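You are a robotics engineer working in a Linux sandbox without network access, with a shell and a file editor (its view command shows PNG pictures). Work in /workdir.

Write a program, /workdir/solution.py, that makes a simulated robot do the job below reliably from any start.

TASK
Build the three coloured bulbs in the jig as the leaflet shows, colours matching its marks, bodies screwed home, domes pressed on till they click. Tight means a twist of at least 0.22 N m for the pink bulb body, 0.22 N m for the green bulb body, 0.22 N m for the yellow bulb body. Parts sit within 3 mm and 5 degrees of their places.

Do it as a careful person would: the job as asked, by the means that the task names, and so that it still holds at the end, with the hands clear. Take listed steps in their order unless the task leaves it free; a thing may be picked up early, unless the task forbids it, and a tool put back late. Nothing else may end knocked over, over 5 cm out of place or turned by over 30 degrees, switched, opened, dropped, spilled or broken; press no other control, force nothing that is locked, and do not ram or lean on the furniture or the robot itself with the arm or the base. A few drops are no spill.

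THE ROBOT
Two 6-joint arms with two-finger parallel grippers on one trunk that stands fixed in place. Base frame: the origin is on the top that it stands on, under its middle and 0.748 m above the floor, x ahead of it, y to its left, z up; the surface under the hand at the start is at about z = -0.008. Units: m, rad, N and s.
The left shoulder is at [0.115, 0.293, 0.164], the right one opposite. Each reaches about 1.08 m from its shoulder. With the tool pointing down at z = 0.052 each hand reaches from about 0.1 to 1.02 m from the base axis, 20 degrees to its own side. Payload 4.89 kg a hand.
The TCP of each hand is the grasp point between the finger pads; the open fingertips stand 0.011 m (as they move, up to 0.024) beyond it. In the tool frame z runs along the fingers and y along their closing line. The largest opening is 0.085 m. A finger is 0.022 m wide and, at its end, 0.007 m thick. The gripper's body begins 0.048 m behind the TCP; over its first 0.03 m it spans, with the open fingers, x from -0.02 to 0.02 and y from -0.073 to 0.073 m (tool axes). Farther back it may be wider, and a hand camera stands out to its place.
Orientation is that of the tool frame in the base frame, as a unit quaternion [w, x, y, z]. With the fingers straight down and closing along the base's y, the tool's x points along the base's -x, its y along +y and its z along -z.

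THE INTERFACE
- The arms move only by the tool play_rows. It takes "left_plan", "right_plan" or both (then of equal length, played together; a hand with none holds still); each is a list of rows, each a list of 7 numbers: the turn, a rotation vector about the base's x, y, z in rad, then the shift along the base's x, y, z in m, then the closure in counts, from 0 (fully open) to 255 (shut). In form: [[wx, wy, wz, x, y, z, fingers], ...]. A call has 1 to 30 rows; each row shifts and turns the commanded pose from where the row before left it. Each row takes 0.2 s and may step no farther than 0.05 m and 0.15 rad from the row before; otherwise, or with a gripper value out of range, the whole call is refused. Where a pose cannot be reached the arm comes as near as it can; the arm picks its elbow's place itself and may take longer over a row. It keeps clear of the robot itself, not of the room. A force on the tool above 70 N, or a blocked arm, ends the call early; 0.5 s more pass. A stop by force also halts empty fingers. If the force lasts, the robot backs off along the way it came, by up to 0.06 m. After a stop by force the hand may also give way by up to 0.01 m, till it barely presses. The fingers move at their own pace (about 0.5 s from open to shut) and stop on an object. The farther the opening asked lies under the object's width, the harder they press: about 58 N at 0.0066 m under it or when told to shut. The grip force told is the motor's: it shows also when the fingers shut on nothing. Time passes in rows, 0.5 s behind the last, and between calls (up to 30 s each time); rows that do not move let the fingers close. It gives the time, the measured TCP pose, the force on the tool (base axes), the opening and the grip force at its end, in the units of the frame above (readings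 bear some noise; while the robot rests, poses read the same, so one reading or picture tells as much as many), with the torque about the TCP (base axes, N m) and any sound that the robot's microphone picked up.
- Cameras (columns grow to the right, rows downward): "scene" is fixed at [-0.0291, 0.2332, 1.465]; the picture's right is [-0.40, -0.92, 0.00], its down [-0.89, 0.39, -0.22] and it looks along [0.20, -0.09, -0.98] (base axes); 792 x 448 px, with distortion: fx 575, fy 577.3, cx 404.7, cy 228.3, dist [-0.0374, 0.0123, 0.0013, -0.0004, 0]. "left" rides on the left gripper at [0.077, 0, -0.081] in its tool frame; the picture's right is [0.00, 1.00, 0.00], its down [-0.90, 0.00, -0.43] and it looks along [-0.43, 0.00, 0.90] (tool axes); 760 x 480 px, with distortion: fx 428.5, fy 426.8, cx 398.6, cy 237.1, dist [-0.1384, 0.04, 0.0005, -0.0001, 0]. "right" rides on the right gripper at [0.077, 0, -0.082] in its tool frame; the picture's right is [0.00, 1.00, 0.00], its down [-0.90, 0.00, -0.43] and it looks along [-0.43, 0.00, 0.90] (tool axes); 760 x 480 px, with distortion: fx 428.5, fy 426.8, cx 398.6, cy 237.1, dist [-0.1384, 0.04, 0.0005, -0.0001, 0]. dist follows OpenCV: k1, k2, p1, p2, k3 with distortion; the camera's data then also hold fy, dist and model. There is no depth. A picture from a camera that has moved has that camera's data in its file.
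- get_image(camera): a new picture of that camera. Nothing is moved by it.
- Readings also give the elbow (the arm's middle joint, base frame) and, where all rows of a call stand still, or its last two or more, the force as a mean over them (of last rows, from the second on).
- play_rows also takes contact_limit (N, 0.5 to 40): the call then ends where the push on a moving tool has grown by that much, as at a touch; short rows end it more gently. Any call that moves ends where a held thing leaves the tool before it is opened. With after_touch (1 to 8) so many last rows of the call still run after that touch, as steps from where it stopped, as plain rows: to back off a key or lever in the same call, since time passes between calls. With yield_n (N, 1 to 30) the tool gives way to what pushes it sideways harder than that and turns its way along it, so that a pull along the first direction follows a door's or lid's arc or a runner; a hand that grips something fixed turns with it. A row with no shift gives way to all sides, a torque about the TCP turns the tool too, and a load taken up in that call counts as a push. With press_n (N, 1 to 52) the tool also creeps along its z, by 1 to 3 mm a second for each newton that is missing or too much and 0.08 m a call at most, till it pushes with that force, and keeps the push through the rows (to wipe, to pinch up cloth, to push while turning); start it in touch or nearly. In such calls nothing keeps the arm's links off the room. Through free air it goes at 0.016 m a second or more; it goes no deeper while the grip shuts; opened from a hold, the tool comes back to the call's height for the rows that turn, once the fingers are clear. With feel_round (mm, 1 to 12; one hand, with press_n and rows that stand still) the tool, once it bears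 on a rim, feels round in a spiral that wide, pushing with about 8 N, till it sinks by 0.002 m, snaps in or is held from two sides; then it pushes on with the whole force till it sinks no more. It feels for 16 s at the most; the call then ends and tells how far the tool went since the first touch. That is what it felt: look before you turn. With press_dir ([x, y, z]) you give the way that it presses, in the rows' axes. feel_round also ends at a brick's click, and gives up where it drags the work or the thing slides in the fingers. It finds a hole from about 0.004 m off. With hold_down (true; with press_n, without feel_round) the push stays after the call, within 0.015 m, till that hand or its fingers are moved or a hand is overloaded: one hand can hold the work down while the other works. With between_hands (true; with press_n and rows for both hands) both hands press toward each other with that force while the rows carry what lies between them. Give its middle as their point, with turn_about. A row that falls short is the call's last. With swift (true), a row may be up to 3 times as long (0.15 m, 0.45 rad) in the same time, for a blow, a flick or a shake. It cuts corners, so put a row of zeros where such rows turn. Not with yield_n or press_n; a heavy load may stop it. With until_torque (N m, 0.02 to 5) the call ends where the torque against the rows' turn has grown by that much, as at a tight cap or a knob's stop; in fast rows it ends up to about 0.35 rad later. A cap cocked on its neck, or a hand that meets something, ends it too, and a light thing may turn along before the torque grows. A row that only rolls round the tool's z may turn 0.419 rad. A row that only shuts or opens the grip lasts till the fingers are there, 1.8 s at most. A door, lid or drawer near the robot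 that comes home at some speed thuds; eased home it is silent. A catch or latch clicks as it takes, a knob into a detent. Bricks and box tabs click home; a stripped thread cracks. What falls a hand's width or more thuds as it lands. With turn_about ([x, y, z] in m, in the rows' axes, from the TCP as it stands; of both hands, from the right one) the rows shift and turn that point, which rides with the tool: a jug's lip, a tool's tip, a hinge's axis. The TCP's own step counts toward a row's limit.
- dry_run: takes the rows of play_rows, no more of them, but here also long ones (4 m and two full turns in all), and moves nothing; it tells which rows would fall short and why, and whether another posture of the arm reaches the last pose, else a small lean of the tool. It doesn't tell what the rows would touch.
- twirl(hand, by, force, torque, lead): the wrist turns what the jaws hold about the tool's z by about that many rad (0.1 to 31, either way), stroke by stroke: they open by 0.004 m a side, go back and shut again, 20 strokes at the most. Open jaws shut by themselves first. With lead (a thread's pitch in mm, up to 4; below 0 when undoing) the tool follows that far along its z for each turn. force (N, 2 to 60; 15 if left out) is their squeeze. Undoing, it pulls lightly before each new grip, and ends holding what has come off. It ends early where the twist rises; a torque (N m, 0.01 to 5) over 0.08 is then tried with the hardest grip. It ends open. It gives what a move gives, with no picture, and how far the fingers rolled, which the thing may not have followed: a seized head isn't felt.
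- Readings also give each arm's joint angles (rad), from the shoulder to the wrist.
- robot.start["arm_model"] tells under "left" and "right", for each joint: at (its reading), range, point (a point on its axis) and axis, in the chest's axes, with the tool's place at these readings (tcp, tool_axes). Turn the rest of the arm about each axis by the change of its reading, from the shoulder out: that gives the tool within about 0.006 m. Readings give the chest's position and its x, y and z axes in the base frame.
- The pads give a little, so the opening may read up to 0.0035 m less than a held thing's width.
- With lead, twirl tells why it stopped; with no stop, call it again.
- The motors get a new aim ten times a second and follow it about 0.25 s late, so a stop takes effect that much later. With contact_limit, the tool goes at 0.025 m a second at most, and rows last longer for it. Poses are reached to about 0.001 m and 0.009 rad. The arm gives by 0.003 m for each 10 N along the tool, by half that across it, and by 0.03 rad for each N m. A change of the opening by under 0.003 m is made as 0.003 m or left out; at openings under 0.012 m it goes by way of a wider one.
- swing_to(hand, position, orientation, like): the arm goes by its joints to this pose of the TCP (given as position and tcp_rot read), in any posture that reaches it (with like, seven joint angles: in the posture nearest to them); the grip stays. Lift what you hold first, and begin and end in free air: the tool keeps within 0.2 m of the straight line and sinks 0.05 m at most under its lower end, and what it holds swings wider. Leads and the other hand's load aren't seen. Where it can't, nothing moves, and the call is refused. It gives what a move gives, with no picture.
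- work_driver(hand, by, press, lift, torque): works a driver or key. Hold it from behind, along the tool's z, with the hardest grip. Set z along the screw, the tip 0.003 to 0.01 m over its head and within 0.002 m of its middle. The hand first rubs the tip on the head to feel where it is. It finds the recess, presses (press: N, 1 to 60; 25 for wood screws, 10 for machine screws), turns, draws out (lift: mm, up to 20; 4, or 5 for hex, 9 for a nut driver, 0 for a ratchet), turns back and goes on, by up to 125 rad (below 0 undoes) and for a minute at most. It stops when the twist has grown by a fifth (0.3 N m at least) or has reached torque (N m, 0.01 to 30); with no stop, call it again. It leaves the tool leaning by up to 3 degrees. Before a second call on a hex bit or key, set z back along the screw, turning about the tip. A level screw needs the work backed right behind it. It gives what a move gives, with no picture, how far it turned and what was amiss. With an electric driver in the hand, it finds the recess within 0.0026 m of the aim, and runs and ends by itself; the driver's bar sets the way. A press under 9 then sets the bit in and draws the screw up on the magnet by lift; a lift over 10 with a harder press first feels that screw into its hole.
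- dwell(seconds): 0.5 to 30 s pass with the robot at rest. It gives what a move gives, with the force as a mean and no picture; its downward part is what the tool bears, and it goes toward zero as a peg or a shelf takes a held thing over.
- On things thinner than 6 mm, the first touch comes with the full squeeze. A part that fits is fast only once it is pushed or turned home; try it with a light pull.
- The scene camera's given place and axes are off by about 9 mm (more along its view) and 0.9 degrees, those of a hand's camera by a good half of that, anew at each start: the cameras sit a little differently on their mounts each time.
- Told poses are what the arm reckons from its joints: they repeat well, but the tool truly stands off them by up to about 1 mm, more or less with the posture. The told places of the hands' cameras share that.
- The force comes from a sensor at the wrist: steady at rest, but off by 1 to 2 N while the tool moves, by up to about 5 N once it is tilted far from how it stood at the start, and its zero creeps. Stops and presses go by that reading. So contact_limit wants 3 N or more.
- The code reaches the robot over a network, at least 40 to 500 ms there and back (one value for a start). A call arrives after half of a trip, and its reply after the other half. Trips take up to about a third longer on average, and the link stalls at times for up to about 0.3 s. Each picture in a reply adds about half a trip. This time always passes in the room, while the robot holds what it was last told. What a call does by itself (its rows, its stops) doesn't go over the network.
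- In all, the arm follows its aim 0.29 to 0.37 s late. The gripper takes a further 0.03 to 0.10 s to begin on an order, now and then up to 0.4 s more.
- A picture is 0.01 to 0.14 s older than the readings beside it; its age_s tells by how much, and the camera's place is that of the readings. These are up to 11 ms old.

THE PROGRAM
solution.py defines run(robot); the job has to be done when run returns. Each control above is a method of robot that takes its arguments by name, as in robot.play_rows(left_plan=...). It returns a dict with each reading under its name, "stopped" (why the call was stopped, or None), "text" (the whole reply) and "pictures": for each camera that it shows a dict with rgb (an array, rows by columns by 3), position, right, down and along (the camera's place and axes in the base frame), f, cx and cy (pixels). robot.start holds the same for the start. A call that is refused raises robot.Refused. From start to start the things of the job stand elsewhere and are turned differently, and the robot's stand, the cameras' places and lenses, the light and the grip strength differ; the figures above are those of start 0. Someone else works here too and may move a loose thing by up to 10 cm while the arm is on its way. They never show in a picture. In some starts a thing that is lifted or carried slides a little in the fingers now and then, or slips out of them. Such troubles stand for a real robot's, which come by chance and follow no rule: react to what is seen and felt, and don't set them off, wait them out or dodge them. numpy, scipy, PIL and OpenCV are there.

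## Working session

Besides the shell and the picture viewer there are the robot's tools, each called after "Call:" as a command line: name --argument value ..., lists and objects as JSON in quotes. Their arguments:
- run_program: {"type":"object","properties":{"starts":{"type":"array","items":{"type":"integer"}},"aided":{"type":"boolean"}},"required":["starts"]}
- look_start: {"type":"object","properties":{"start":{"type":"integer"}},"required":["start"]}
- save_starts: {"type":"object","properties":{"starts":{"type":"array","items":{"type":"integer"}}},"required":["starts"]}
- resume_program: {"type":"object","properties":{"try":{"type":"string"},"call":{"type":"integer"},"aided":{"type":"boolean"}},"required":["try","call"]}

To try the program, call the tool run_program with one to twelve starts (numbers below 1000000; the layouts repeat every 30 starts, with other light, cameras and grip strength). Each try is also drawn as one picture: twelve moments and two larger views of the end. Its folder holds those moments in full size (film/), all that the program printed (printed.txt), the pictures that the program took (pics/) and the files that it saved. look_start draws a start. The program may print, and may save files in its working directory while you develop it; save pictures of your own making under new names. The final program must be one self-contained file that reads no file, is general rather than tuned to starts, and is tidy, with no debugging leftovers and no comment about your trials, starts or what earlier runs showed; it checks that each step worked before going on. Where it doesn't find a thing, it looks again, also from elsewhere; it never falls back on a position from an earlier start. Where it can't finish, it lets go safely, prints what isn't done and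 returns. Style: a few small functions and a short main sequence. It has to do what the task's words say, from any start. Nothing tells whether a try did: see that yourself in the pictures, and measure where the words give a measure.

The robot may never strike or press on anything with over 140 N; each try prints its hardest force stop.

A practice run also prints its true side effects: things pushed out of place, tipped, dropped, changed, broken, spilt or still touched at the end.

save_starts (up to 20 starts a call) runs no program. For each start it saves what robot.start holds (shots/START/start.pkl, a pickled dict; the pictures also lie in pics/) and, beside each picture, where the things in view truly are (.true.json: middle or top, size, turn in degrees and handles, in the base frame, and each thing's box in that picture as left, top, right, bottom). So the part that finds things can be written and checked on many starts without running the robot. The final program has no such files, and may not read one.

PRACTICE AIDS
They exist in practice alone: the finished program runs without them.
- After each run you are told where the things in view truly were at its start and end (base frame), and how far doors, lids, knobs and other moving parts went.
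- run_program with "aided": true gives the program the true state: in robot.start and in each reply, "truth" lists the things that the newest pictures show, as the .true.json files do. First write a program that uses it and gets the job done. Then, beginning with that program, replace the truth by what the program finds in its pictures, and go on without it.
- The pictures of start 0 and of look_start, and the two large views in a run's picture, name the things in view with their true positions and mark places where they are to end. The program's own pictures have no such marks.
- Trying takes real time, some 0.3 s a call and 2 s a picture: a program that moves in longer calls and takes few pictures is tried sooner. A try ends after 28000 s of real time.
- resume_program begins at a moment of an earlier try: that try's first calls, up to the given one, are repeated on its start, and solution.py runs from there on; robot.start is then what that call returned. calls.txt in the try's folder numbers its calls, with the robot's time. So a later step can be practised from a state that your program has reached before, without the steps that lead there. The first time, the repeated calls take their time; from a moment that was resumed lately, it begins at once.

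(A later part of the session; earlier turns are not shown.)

View /workdir/tmp/scenes0.png

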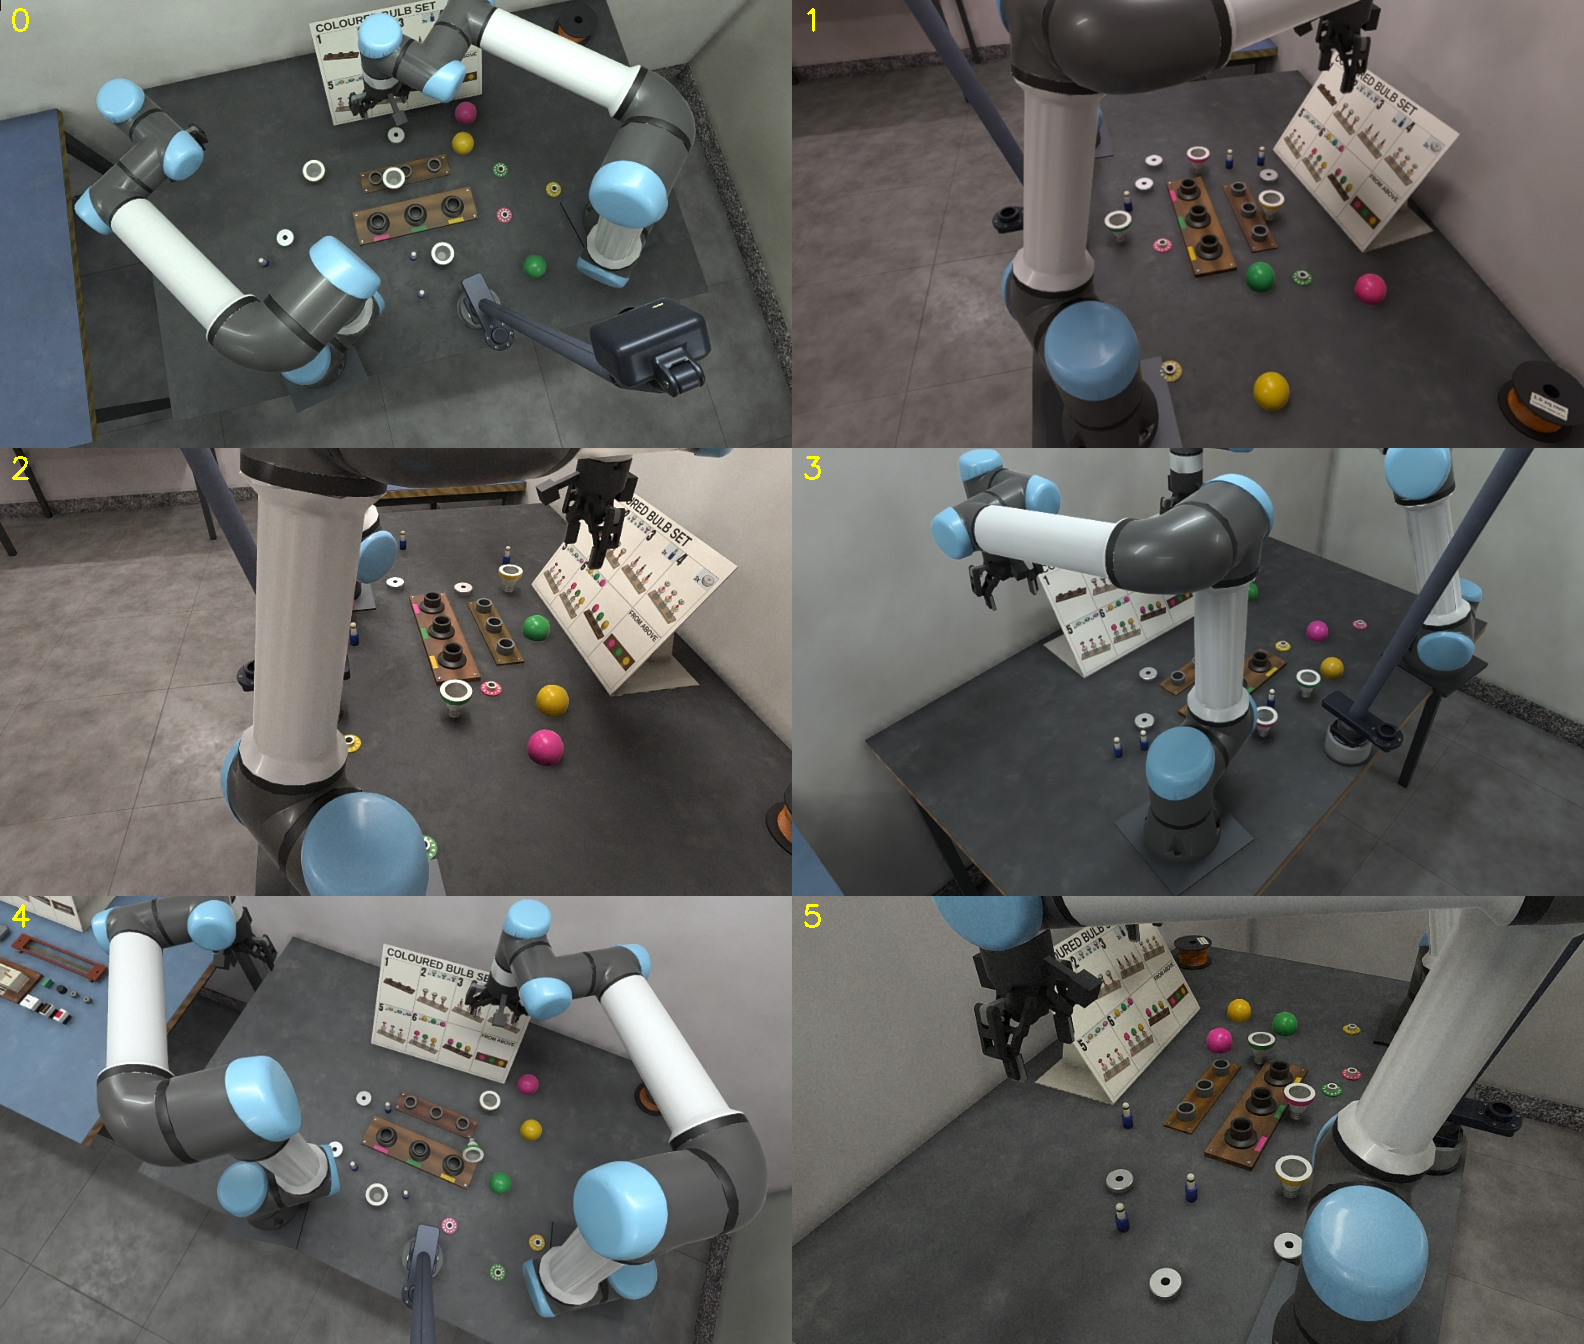

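View /workdir/tmp/scenes1.png

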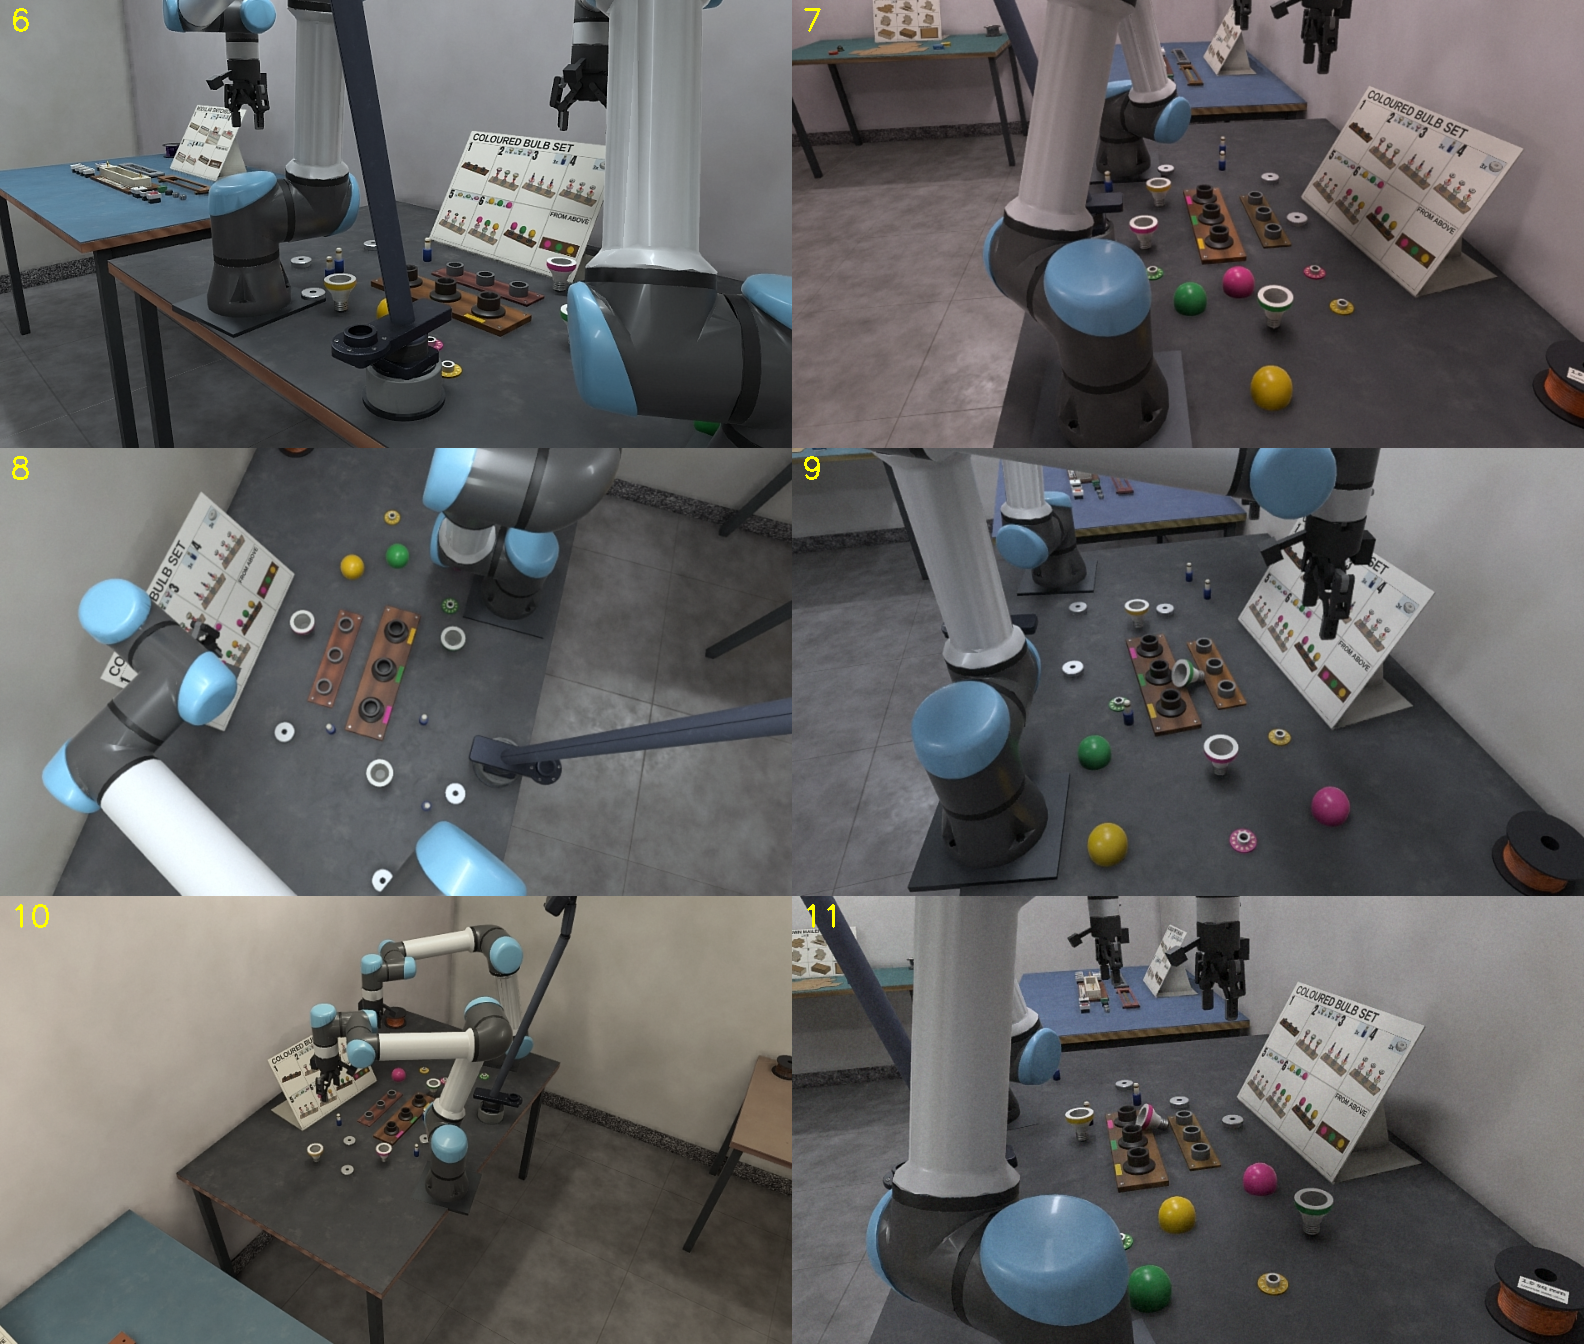

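View /workdir/tmp/scenes2.png

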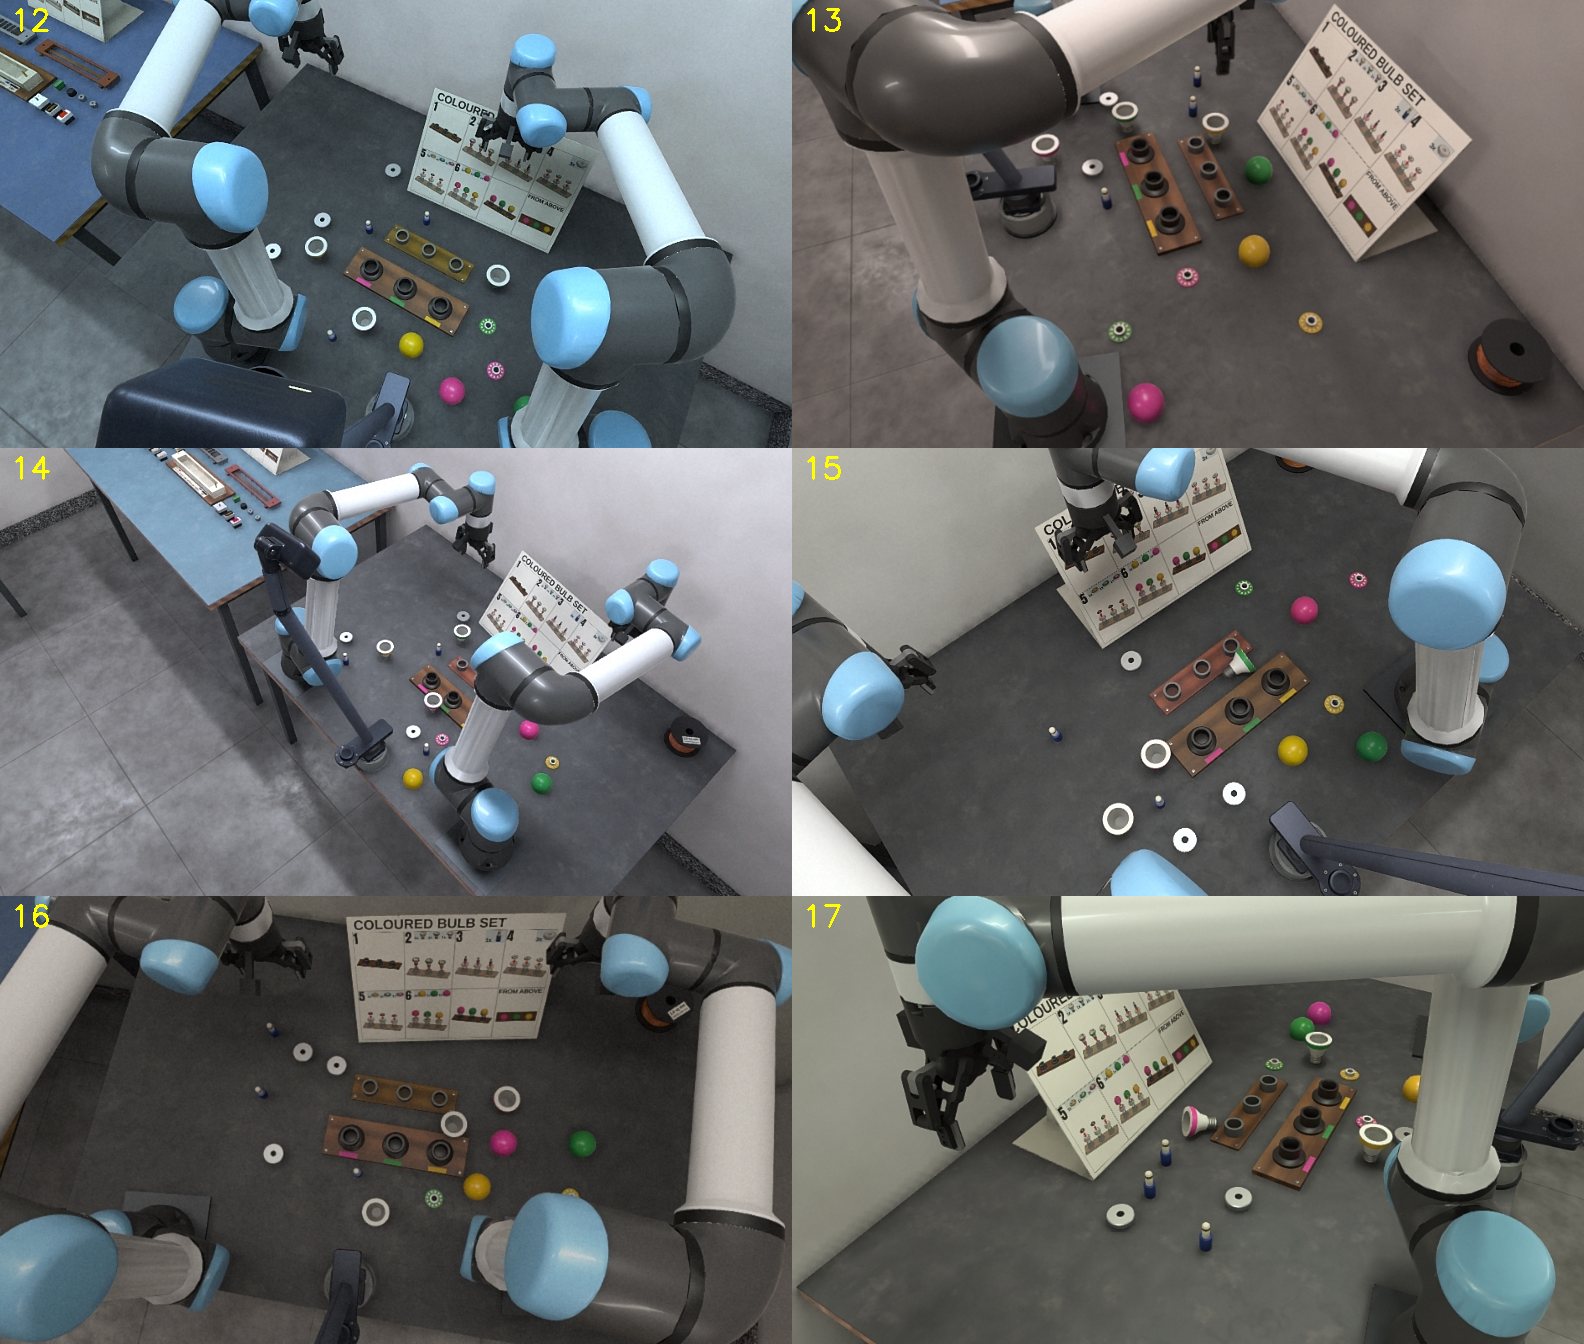

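View /workdir/tmp/scenes3.png

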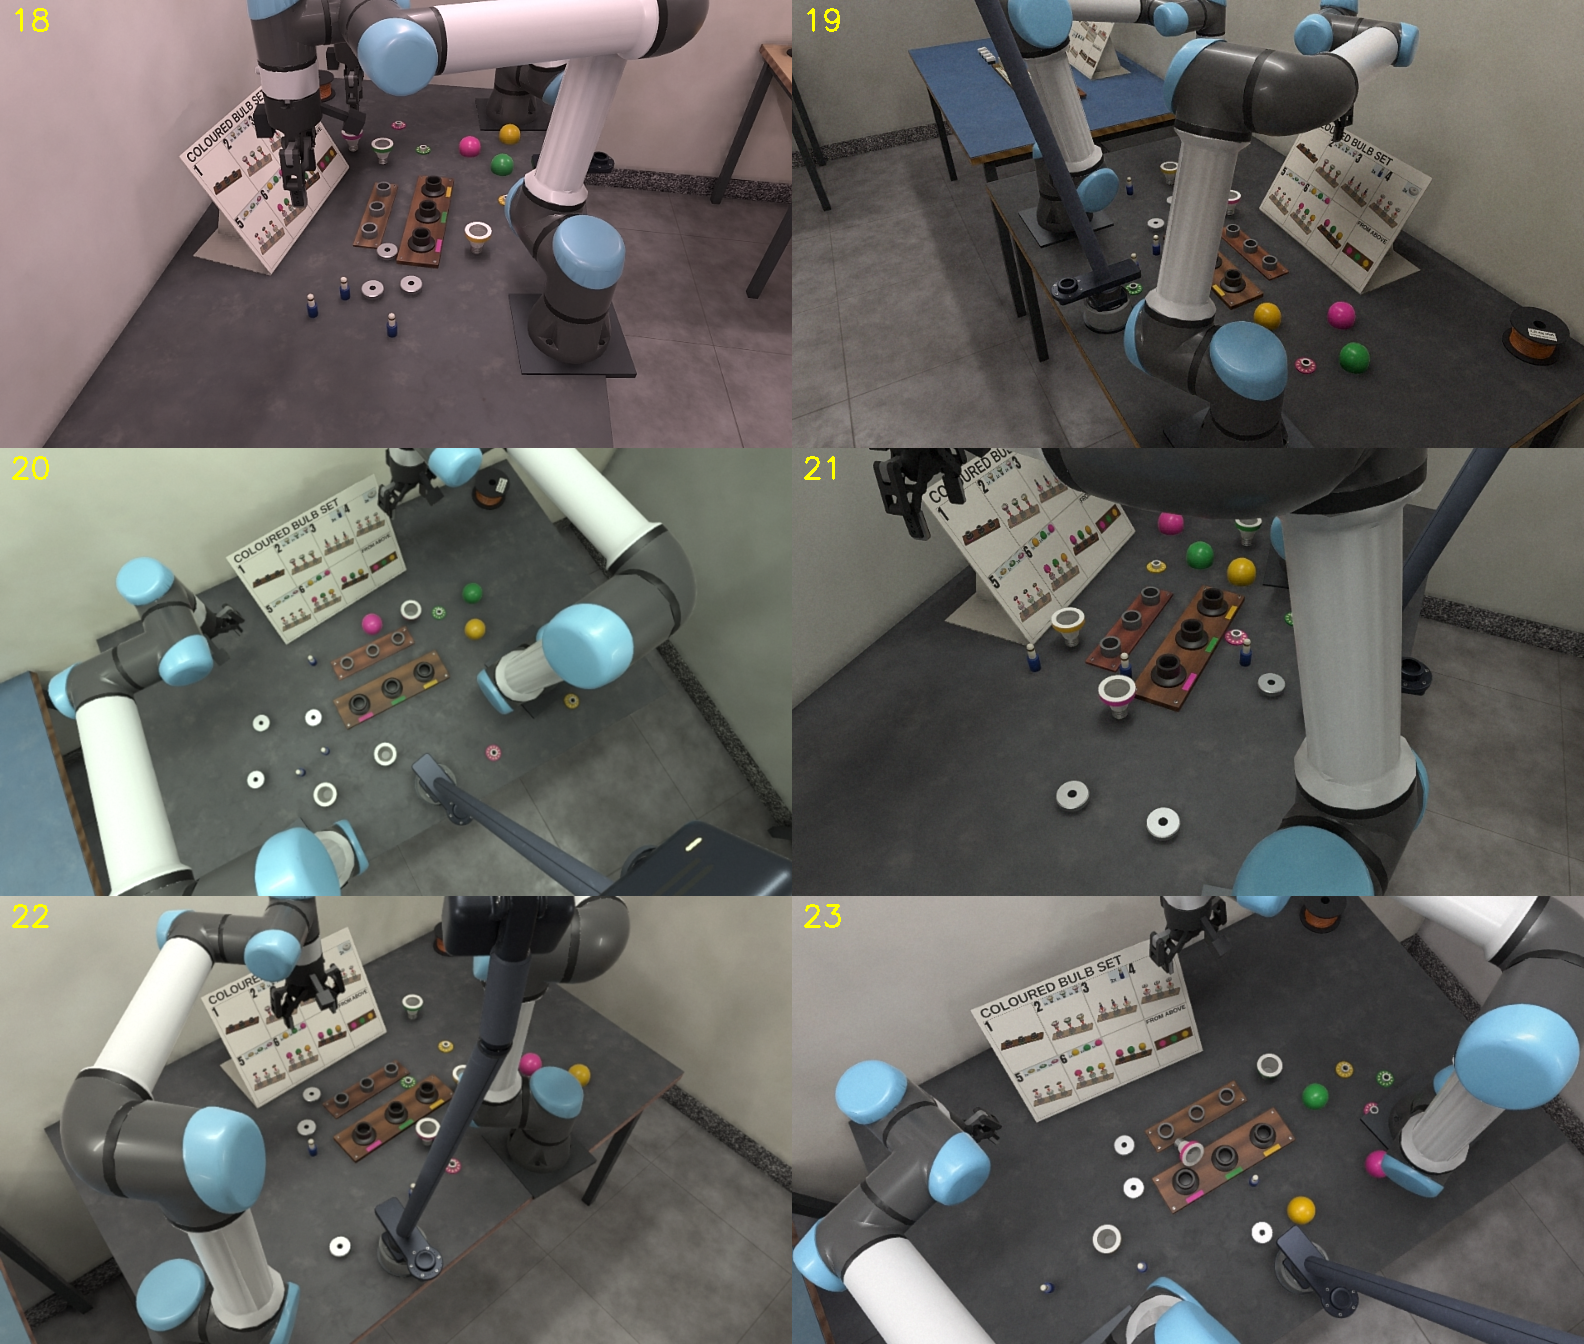

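View /workdir/tmp/scenes4.png

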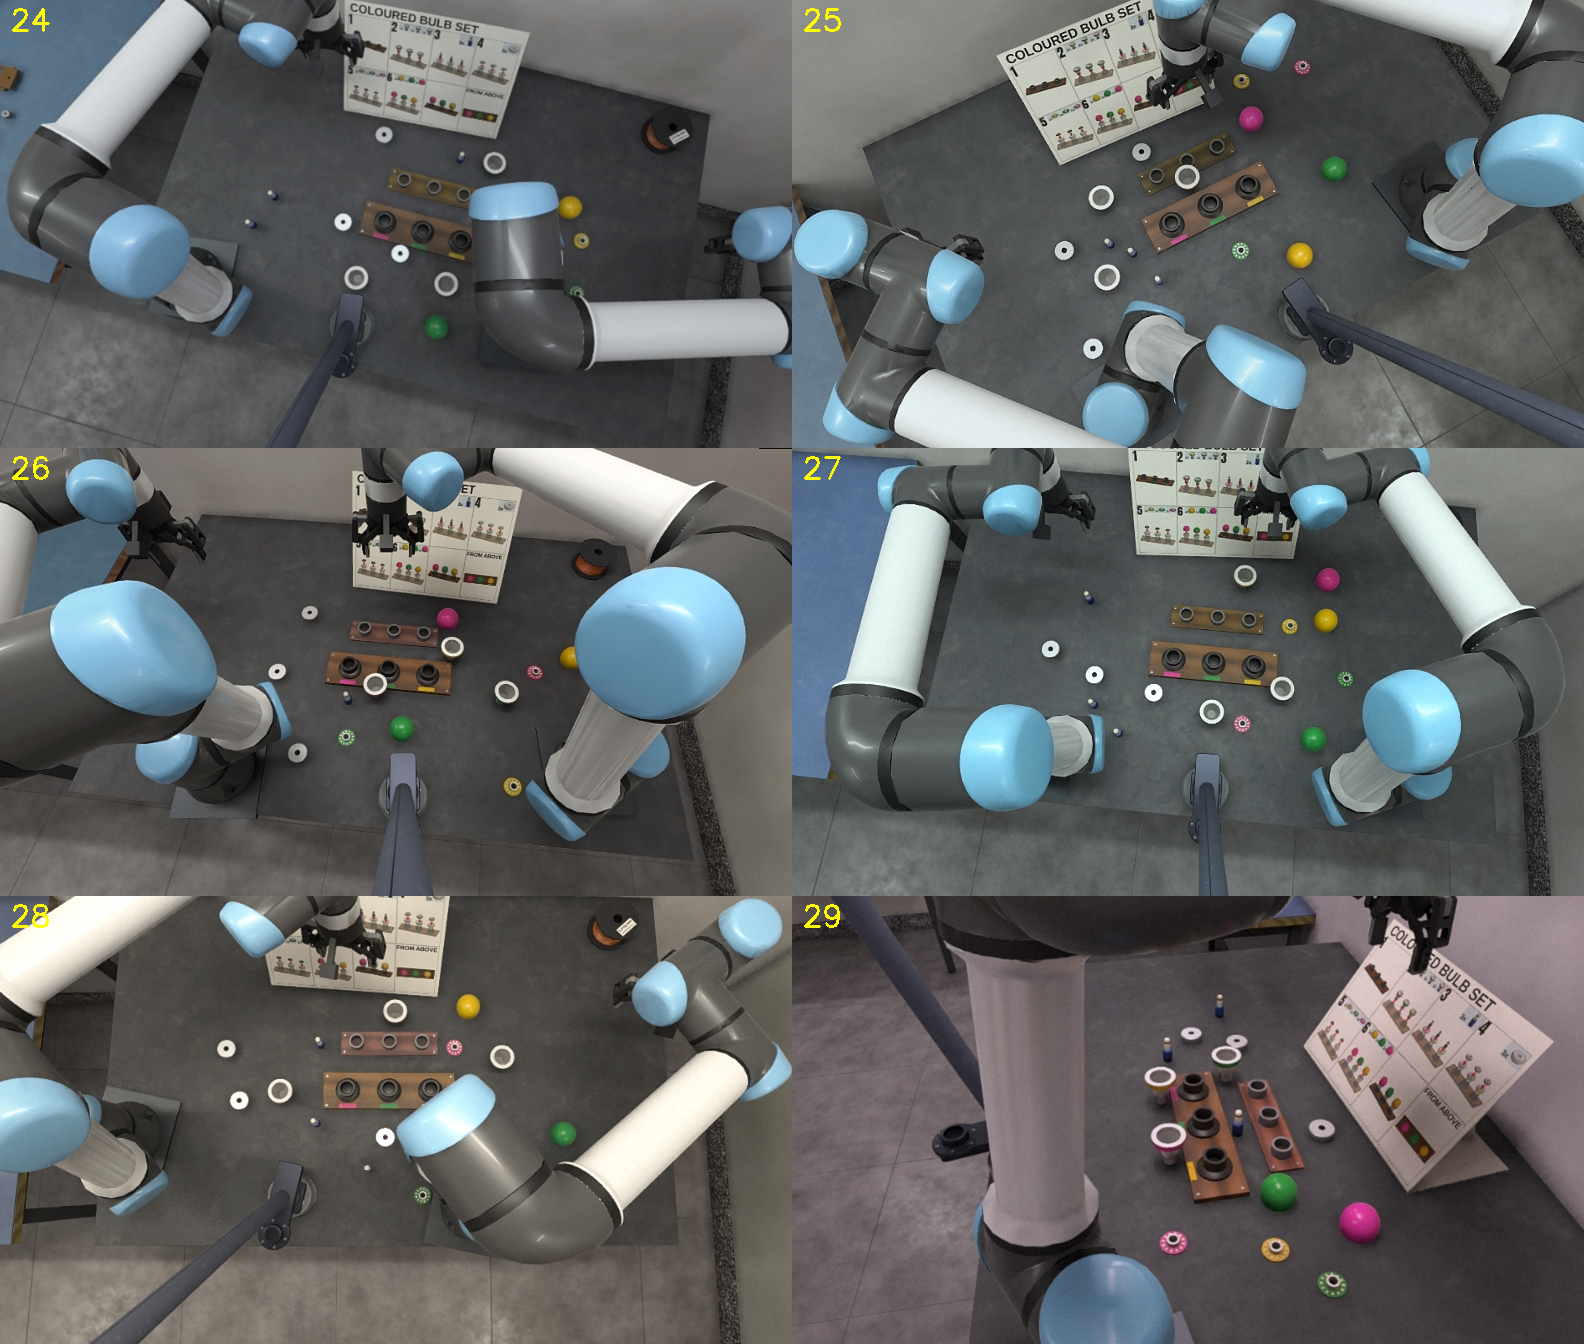

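```bash
cd /workdir
cat > base0.py <<'E'
import numpy as np, cv2, pickle
from scipy.spatial.transform import Rotation as Rot
DOWN=np.array([[-1.,0,0],[0,1,0],[0,0,-1]])
def rz(a): return Rot.from_rotvec([0,0,a]).as_matrix()
def ry(a): return Rot.from_rotvec([0,a,0]).as_matrix()
def rx(a): return Rot.from_rotvec([a,0,0]).as_matrix()
class H:
    def __init__(s,robot,name): s.r=robot; s.n=name; s.last=robot.start; s.g=0 if robot.start[name+'_finger_force']<3 else 255
    def pos(s): return np.array(s.last[s.n+'_position'])
    def rot(s):
        q=s.last[s.n+'_tcp_rot']; return Rot.from_quat([q[1],q[2],q[3],q[0]]).as_matrix()
    def play(s,rows,**k):
        s.last=s.r.play_rows(**{s.n+'_plan':[[float(v) for v in r] for r in rows]},**k); return s.last
    def go(s,p,R=None,step=0.04,**k):
        R=s.rot() if R is None else R
        d=np.array(p)-s.pos(); w=Rot.from_matrix(R@s.rot().T).as_rotvec()
        n=int(max(1,np.ceil(np.linalg.norm(d)/step),np.ceil(np.linalg.norm(w)/0.14)))
        rows=[[*(w/n),*(d/n),s.g]]*n
        for i in range(0,n,30):
            r=s.play(rows[i:i+30],**k)
            if r['stopped']: print('STOP',r['stopped']); break
        return r
    def grip(s,g):
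        s.g=g; return s.play([[0,0,0,0,0,0,g]])
    def look(s,target,R,dist):
        cam=np.array([0.077,0,-0.081]); al=np.array([-.43,0,.903])
        s.go(np.array(target)-R@(cam+al*dist),R)
        return s.r.get_image(camera=s.n)
    def say(s,tag=''):
        l=s.last; n=s.n
        print(tag,'t',l['t'],'p',l[n+'_position'],'F',l[n+'_force'],'T',l[n+'_ft_torque'],'op',l[n+'_opening'],l[n+'_finger_force'],'stop',l['stopped'],[x for x in l['text'].split('\n') if not x.startswith(('left_','right_','chest','t:'))])
E
cp base0.py solution.py; cat >> solution.py <<'E'
def run(robot):
    L=H(robot,'left'); R=H(robot,'right')
    print(robot.start.keys())
    Rl=rz(np.radians(-12))@ry(-0.5)@DOWN
    R.go([0.42,-0.03,0.33],Rl)
    r=R.look([0.661,-0.085,0.19],Rl,0.33)
    print(r.keys(), r['text'])
    print(R.last.keys(), R.last['text'])
    for dy in (0.1,-0.1):
        for h in (0.2,0.09):
            c=np.array([0.661,-0.085,0.125])+rz(np.radians(-12))@np.array([(h-0.125)*0.7,dy,h-0.125])
            R.look(c,Rl,0.2)
    R.go([0.4,-0.1,0.25],DOWN)
    R.look([0.30,0.0,0.0],DOWN,0.3)
    R.look([0.32,0.0,0.02],DOWN,0.2)
    R.go([0.4,-0.1,0.25],DOWN)
    R.look([0.307+0.02,-0.219,0.0],DOWN,0.19)
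    R.go([0.45,-0.3,0.25],DOWN)
    print(robot.dry_run(right_plan=[[0,0,0,-0.3,0,0,0],[0,0,0,0,0,-0.2,0],[0,0,3.0,0,0.3,0,0]]))
    L.look([0.492+0.02,0.239,0.04],DOWN,0.18)
    Rs=ry(-0.7)@DOWN
    L.go([0.45,0.3,0.2],Rs)
    L.look([0.492,0.239,0.06],Rs,0.2)
    L.go([0.45,0.4,0.2],DOWN)
    L.look([0.372,0.41,0.02],DOWN,0.2)
E
```

```text
(no output)
```

Call:
run_program --starts '[0]' --aided true

```text
start 0: the program ran to its end; ended at 31 s after 29 calls; force stops 0; side effects: none; picture: runs/004_start0/film.png
truly, at the start (base frame, m): bulb driver middle [0.189, 0.095, 0.019], turned -157.0 degrees; heat sink middle [0.372, 0.377, 0.0], turned 58.0 degrees; pink light disc middle [0.19, -0.172, -0.002], turned 16.0 degrees; bulb driver middle [0.333, 0.45, 0.019], turned 172.0 degrees; heat sink middle [0.51, -0.003, 0.0], turned -33.0 degrees; green light disc middle [0.307, -0.219, -0.002], turned 131.0 degrees; bulb driver middle [0.093, 0.117, 0.019], turned 167.0 degrees; yellow light disc middle [0.199, -0.325, -0.002], turned 7.0 degrees; pink bulb body middle [0.386, 0.06, 0.029], turned -84.0 degrees; pink bulb dome middle [0.49, -0.204, 0.013], turned 168.0 degrees; green bulb body middle [0.158, 0.029, 0.023], turned 157.0 degrees; green bulb dome middle [0.035, -0.179, 0.013], turned 176.0 degrees; yellow bulb body middle [0.492, 0.239, 0.023], turned -120.0 degrees; yellow bulb dome middle [0.414, -0.158, 0.013], turned -77.0 degrees; leaflet middle [0.661, -0.085, 0.125], turned -102.0 degrees
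truly, at the end (base frame, m): bulb driver middle [0.189, 0.095, 0.019], turned -157.0 degrees; heat sink middle [0.372, 0.377, 0.0], turned 58.0 degrees; pink light disc middle [0.19, -0.172, -0.002], turned 16.0 degrees; bulb driver middle [0.333, 0.45, 0.019], turned 172.0 degrees; heat sink middle [0.51, -0.003, 0.0], turned -33.0 degrees; green light disc middle [0.307, -0.219, -0.002], turned 131.0 degrees; bulb driver middle [0.093, 0.117, 0.019], turned 167.0 degrees; yellow light disc middle [0.199, -0.325, -0.002], turned 7.0 degrees; pink bulb body middle [0.386, 0.06, 0.029], turned -84.0 degrees; pink bulb dome middle [0.49, -0.204, 0.013], turned 168.0 degrees; green bulb body middle [0.158, 0.029, 0.023], turned 157.0 degrees; green bulb dome middle [0.035, -0.179, 0.013], turned 176.0 degrees; yellow bulb body middle [0.492, 0.239, 0.023], turned -120.0 degrees; yellow bulb dome middle [0.414, -0.158, 0.013], turned -77.0 degrees; leaflet middle [0.661, -0.085, 0.125], turned -102.0 degrees; flex spool middle [0.595, -0.6, 0.022], turned 121.0 degrees
 "row 2, 3 (row 2: the arm would meet the robot's body; short by 0.182 m and 0.0 rad; another posture of the arm reaches the last pose)", 'truth': [{'name': 'bulb driver', 'centre': [0.189, 0.095, 0.019], 'size': [0.02, 0.02, 0.053], 'yaw': -157.0, 'tilt': 0, 'foot_top_z': [-0.008, 0.045]}, {'name': 'heat sink', 'centre': [0.372, 0.377, 0.0], 'size': [0.046, 0.044, 0.015], 'yaw': 58.0, 'tilt': 0, 'foot_top_z': [-0.008, 0.007]}, {'name': 'pink light disc', 'centre': [0.19, -0.172, -0.002], 'size': [0.04, 0.04, 0.012], 'yaw': 16.0, 'tilt': 0, 'foot_top_z': [-0.008, 0.004]}, {'name': 'bulb driver', 'centre': [0.333, 0.45, 0.019], 'size': [0.02, 0.02, 0.053], 'yaw': 172.0, 'tilt': 0, 'foot_top_z': [-0.008, 0.045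]}, {'name': 'heat sink', 'centre': [0.51, -0.003, 0.0], 'size': [0.046, 0.044, 0.015], 'yaw': -33.0, 'tilt': 0, 'foot_top_z': [-0.008, 0.007]}, {'name': 'green light disc', 'centre': [0.307, -0.219, -0.002], 'size': [0.04, 0.04, 0.012], 'yaw': 131.0, 'tilt': 0, 'foot_top_z': [-0.008, 0.004]}, {'name': 'bulb driver', 'centre': [0.093, 0.117, 0.019], 'size': [0.02, 0.02, 0.053], 'yaw': 167.0, 'tilt': 0, 'foot_top_z': [-0.008, 0.045]}, {'name': 'yellow light disc', 'centre': [0.199, -0.325, -0.002], 'size': [0.04, 0.04, 0.012], 'yaw': 7.0, 'tilt': 0, 'foot_top_z': [-0.008, 0.004]}, {'name': 'pink bulb body', 'centre': [0.386, 0.06, 0.029], 'size': [0.056, 0.053, 0.062], 'yaw': -84.0, 'tilt': 0, 'foot_top_z': [-0.002, 0.06]}, {'name': 'pink bulb dome', 'centre': [0.49, -0.204, 0.013], 'size': [0.057, 0.057, 0.042], 'yaw': 168.0, 'tilt': 0, 'foot_top_z': [-0.008, 0.034]}, {'name': 'green bulb body', 'centre': [0.158, 0.029, 0.023], 'size': [0.056, 0.053, 0.062], 'yaw': 157.0, 'tilt': 0, 'foot_top_z': [-0.008, 0.054]}, {'name': 'green bulb dome', 'centre': [0.035, -0.179, 0.013], 'size': [0.057, 0.057, 0.042], 'yaw': 176.0, 'tilt': 0, 'foot_top_z': [-0.008, 0.034]}, {'name': 'yellow bulb body', 'centre': [0.492, 0.239, 0.023], 'size': [0.056, 0.053, 0.062], 'yaw': -120.0, 'tilt': 0, 'foot_top_z': [-0.008, 0.054]}, {'name': 'yellow bulb dome', 'centre': [0.414, -0.158, 0.013], 'size': [0.057, 0.057, 0.042], 'yaw': -77.0, 'tilt': 0, 'foot_top_z': [-0.008, 0.034]}, {'name': 'leaflet', 'centre': [0.661, -0.085, 0.125], 'size': [0.42, 0.193, 0.265], 'yaw': -102.0, 'tilt': 0, 'foot_top_z': [-0.008, 0.257]}, {'name': 'flex spool', 'centre': [0.595, -0.6, 0.022], 'size': [0.11, 0.11, 0.06], 'yaw': 121.0, 'tilt': 180, 'foot_top_z': [-0.008, 0.052]}], 'pictures': {}}
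```

```bash
cd /workdir; ls runs/004_start0 runs/004_start0/pics; cut -c1-400 runs/004_start0/printed.txt | head -60; cut -c1-150 runs/004_start0/calls.txt | head -8
```

```text
runs/004_start0:
calls.txt
film
film.png
pics
printed.txt
solution.py

runs/004_start0/pics:
000_left.json
000_left.png
000_right.json
000_right.png
000_scene.json
000_scene.png
003_right.json
003_right.png
005_right.json
005_right.png
008_right.json
008_right.png
010_right.json
010_right.png
012_right.json
012_right.png
016_right.json
016_right.png
018_right.json
018_right.png
022_right.json
022_right.png
027_left.json
027_left.png
030_left.json
030_left.png
034_left.json
034_left.png
dict_keys(['stopped', 'text', 't', 'left_position', 'left_tcp_rot', 'left_force', 'left_ft_torque', 'left_opening', 'left_finger_force', 'left_joint angles', 'left_elbow', 'right_position', 'right_tcp_rot', 'right_force', 'right_ft_torque', 'right_opening', 'right_finger_force', 'right_joint angles', 'right_elbow', 'chest position', 'chest axes', 'truth', 'pictures', 'arm_model'])
dict_keys(['stopped', 'text', 'taken', 'truth', 'pictures']) taken
dict_keys(['stopped', 'text', 't', 'left_position', 'left_tcp_rot', 'left_force', 'left_ft_torque', 'left_opening', 'left_finger_force', 'left_joint angles', 'left_elbow', 'right_position', 'right_tcp_rot', 'right_force', 'right_ft_torque', 'right_opening', 'right_finger_force', 'right_joint angles', 'right_elbow', "right joints allow a turn about the tool's z of", 'chest position', 'chest axes', 
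left_position: [0.5567, 0.4903, 0.2854]
left_tcp_rot: [0.001, 0.0, 1.0, 0.0]
left_force: [0.0, -0.5, -0.7]
left_ft_torque: [0.06, 0.0, -0.01]
left_opening: 0.0852
left_finger_force: 0.0
left_joint angles: [-0.41, -0.009, 0.0, 1.738, 1.73, 1.571, -0.41]
left_elbow: [0.0588, 0.4119, 0.589]
right_position: [0.5037, -0.0513, 0.3491]
right_tcp_rot: [0.245, 0.104, 0.964, -0.027]
right_force: [-0.9, 0.6, -1.1]
right_ft_torque: [-0.12, -0.15, -0.03]
right_opening: 0.0852
right_finger_force: 0.1
right_joint angles: [0.607, 0.037, 0.0, 1.691, 2.08, 1.929, 0.759]
right_elbow: [0.0689, -0.405, 0.589]
right joints allow a turn about the tool's z of: [2.269, -3.665]
chest position: [-0.0002, -0.0001, 0.1637]
chest axes: [[1.0, 0.0, 0.0], [0.0, 1.0, 0.0], [0.0, 0.0, 1.0]]
{'stopped': None, 'text': "right hand would fall short: row 2, 3 (row 2: the arm would meet the robot's body; short by 0.182 m and 0.0 rad; another posture of the arm reaches the last pose)", 'right hand would fall short': "row 2, 3 (row 2: the arm would meet the robot's body; short by 0.182 m and 0.0 rad; another posture of the arm reaches the last pose)", 'truth': [{'name': 'bulb driver', 'centr
1 1.6 s play_rows
2 3.0 s play_rows
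3 3.0 s get_image
4 4.8 s play_rows
5 4.9 s get_image
6 6.5 s play_rows
7 6.6 s get_image
8 8.8 s play_rows
```

```bash
cd /workdir && cat > sheet.py <<'E'
import sys,cv2,numpy as np
# usage: sheet.py out cols scale [-r] files...
out,cols,sc=sys.argv[1],int(sys.argv[2]),float(sys.argv[3]); fs=sys.argv[4:]
rot='-r' in fs; fs=[f for f in fs if f!='-r']
ims=[]
for f in fs:
    im=cv2.imread(f)
    if rot: im=im[::-1,::-1].copy()
    im=cv2.resize(im,(int(760*sc),int(480*sc)),interpolation=cv2.INTER_AREA if sc<1 else cv2.INTER_CUBIC)
    cv2.putText(im,f.split('/')[-1][:-4],(5,15),0,0.5,(0,255,255),1); ims.append(im)
while len(ims)%cols: ims.append(ims[0]*0)
cv2.imwrite(out,np.vstack([np.hstack(ims[i:i+cols]) for i in range(0,len(ims),cols)]))
E
P=runs/004_start0/pics; python3 sheet.py tmp/a.png 2 1 -r $P/005_right.png $P/010_right.png $P/008_right.png $P/012_right.png;  python3 sheet.py tmp/b.png 2 1 -r $P/016_right.png $P/018_right.png $P/022_right.png $P/027_left.png $P/030_left.png $P/034_left.png
```

```text
(no output)
```

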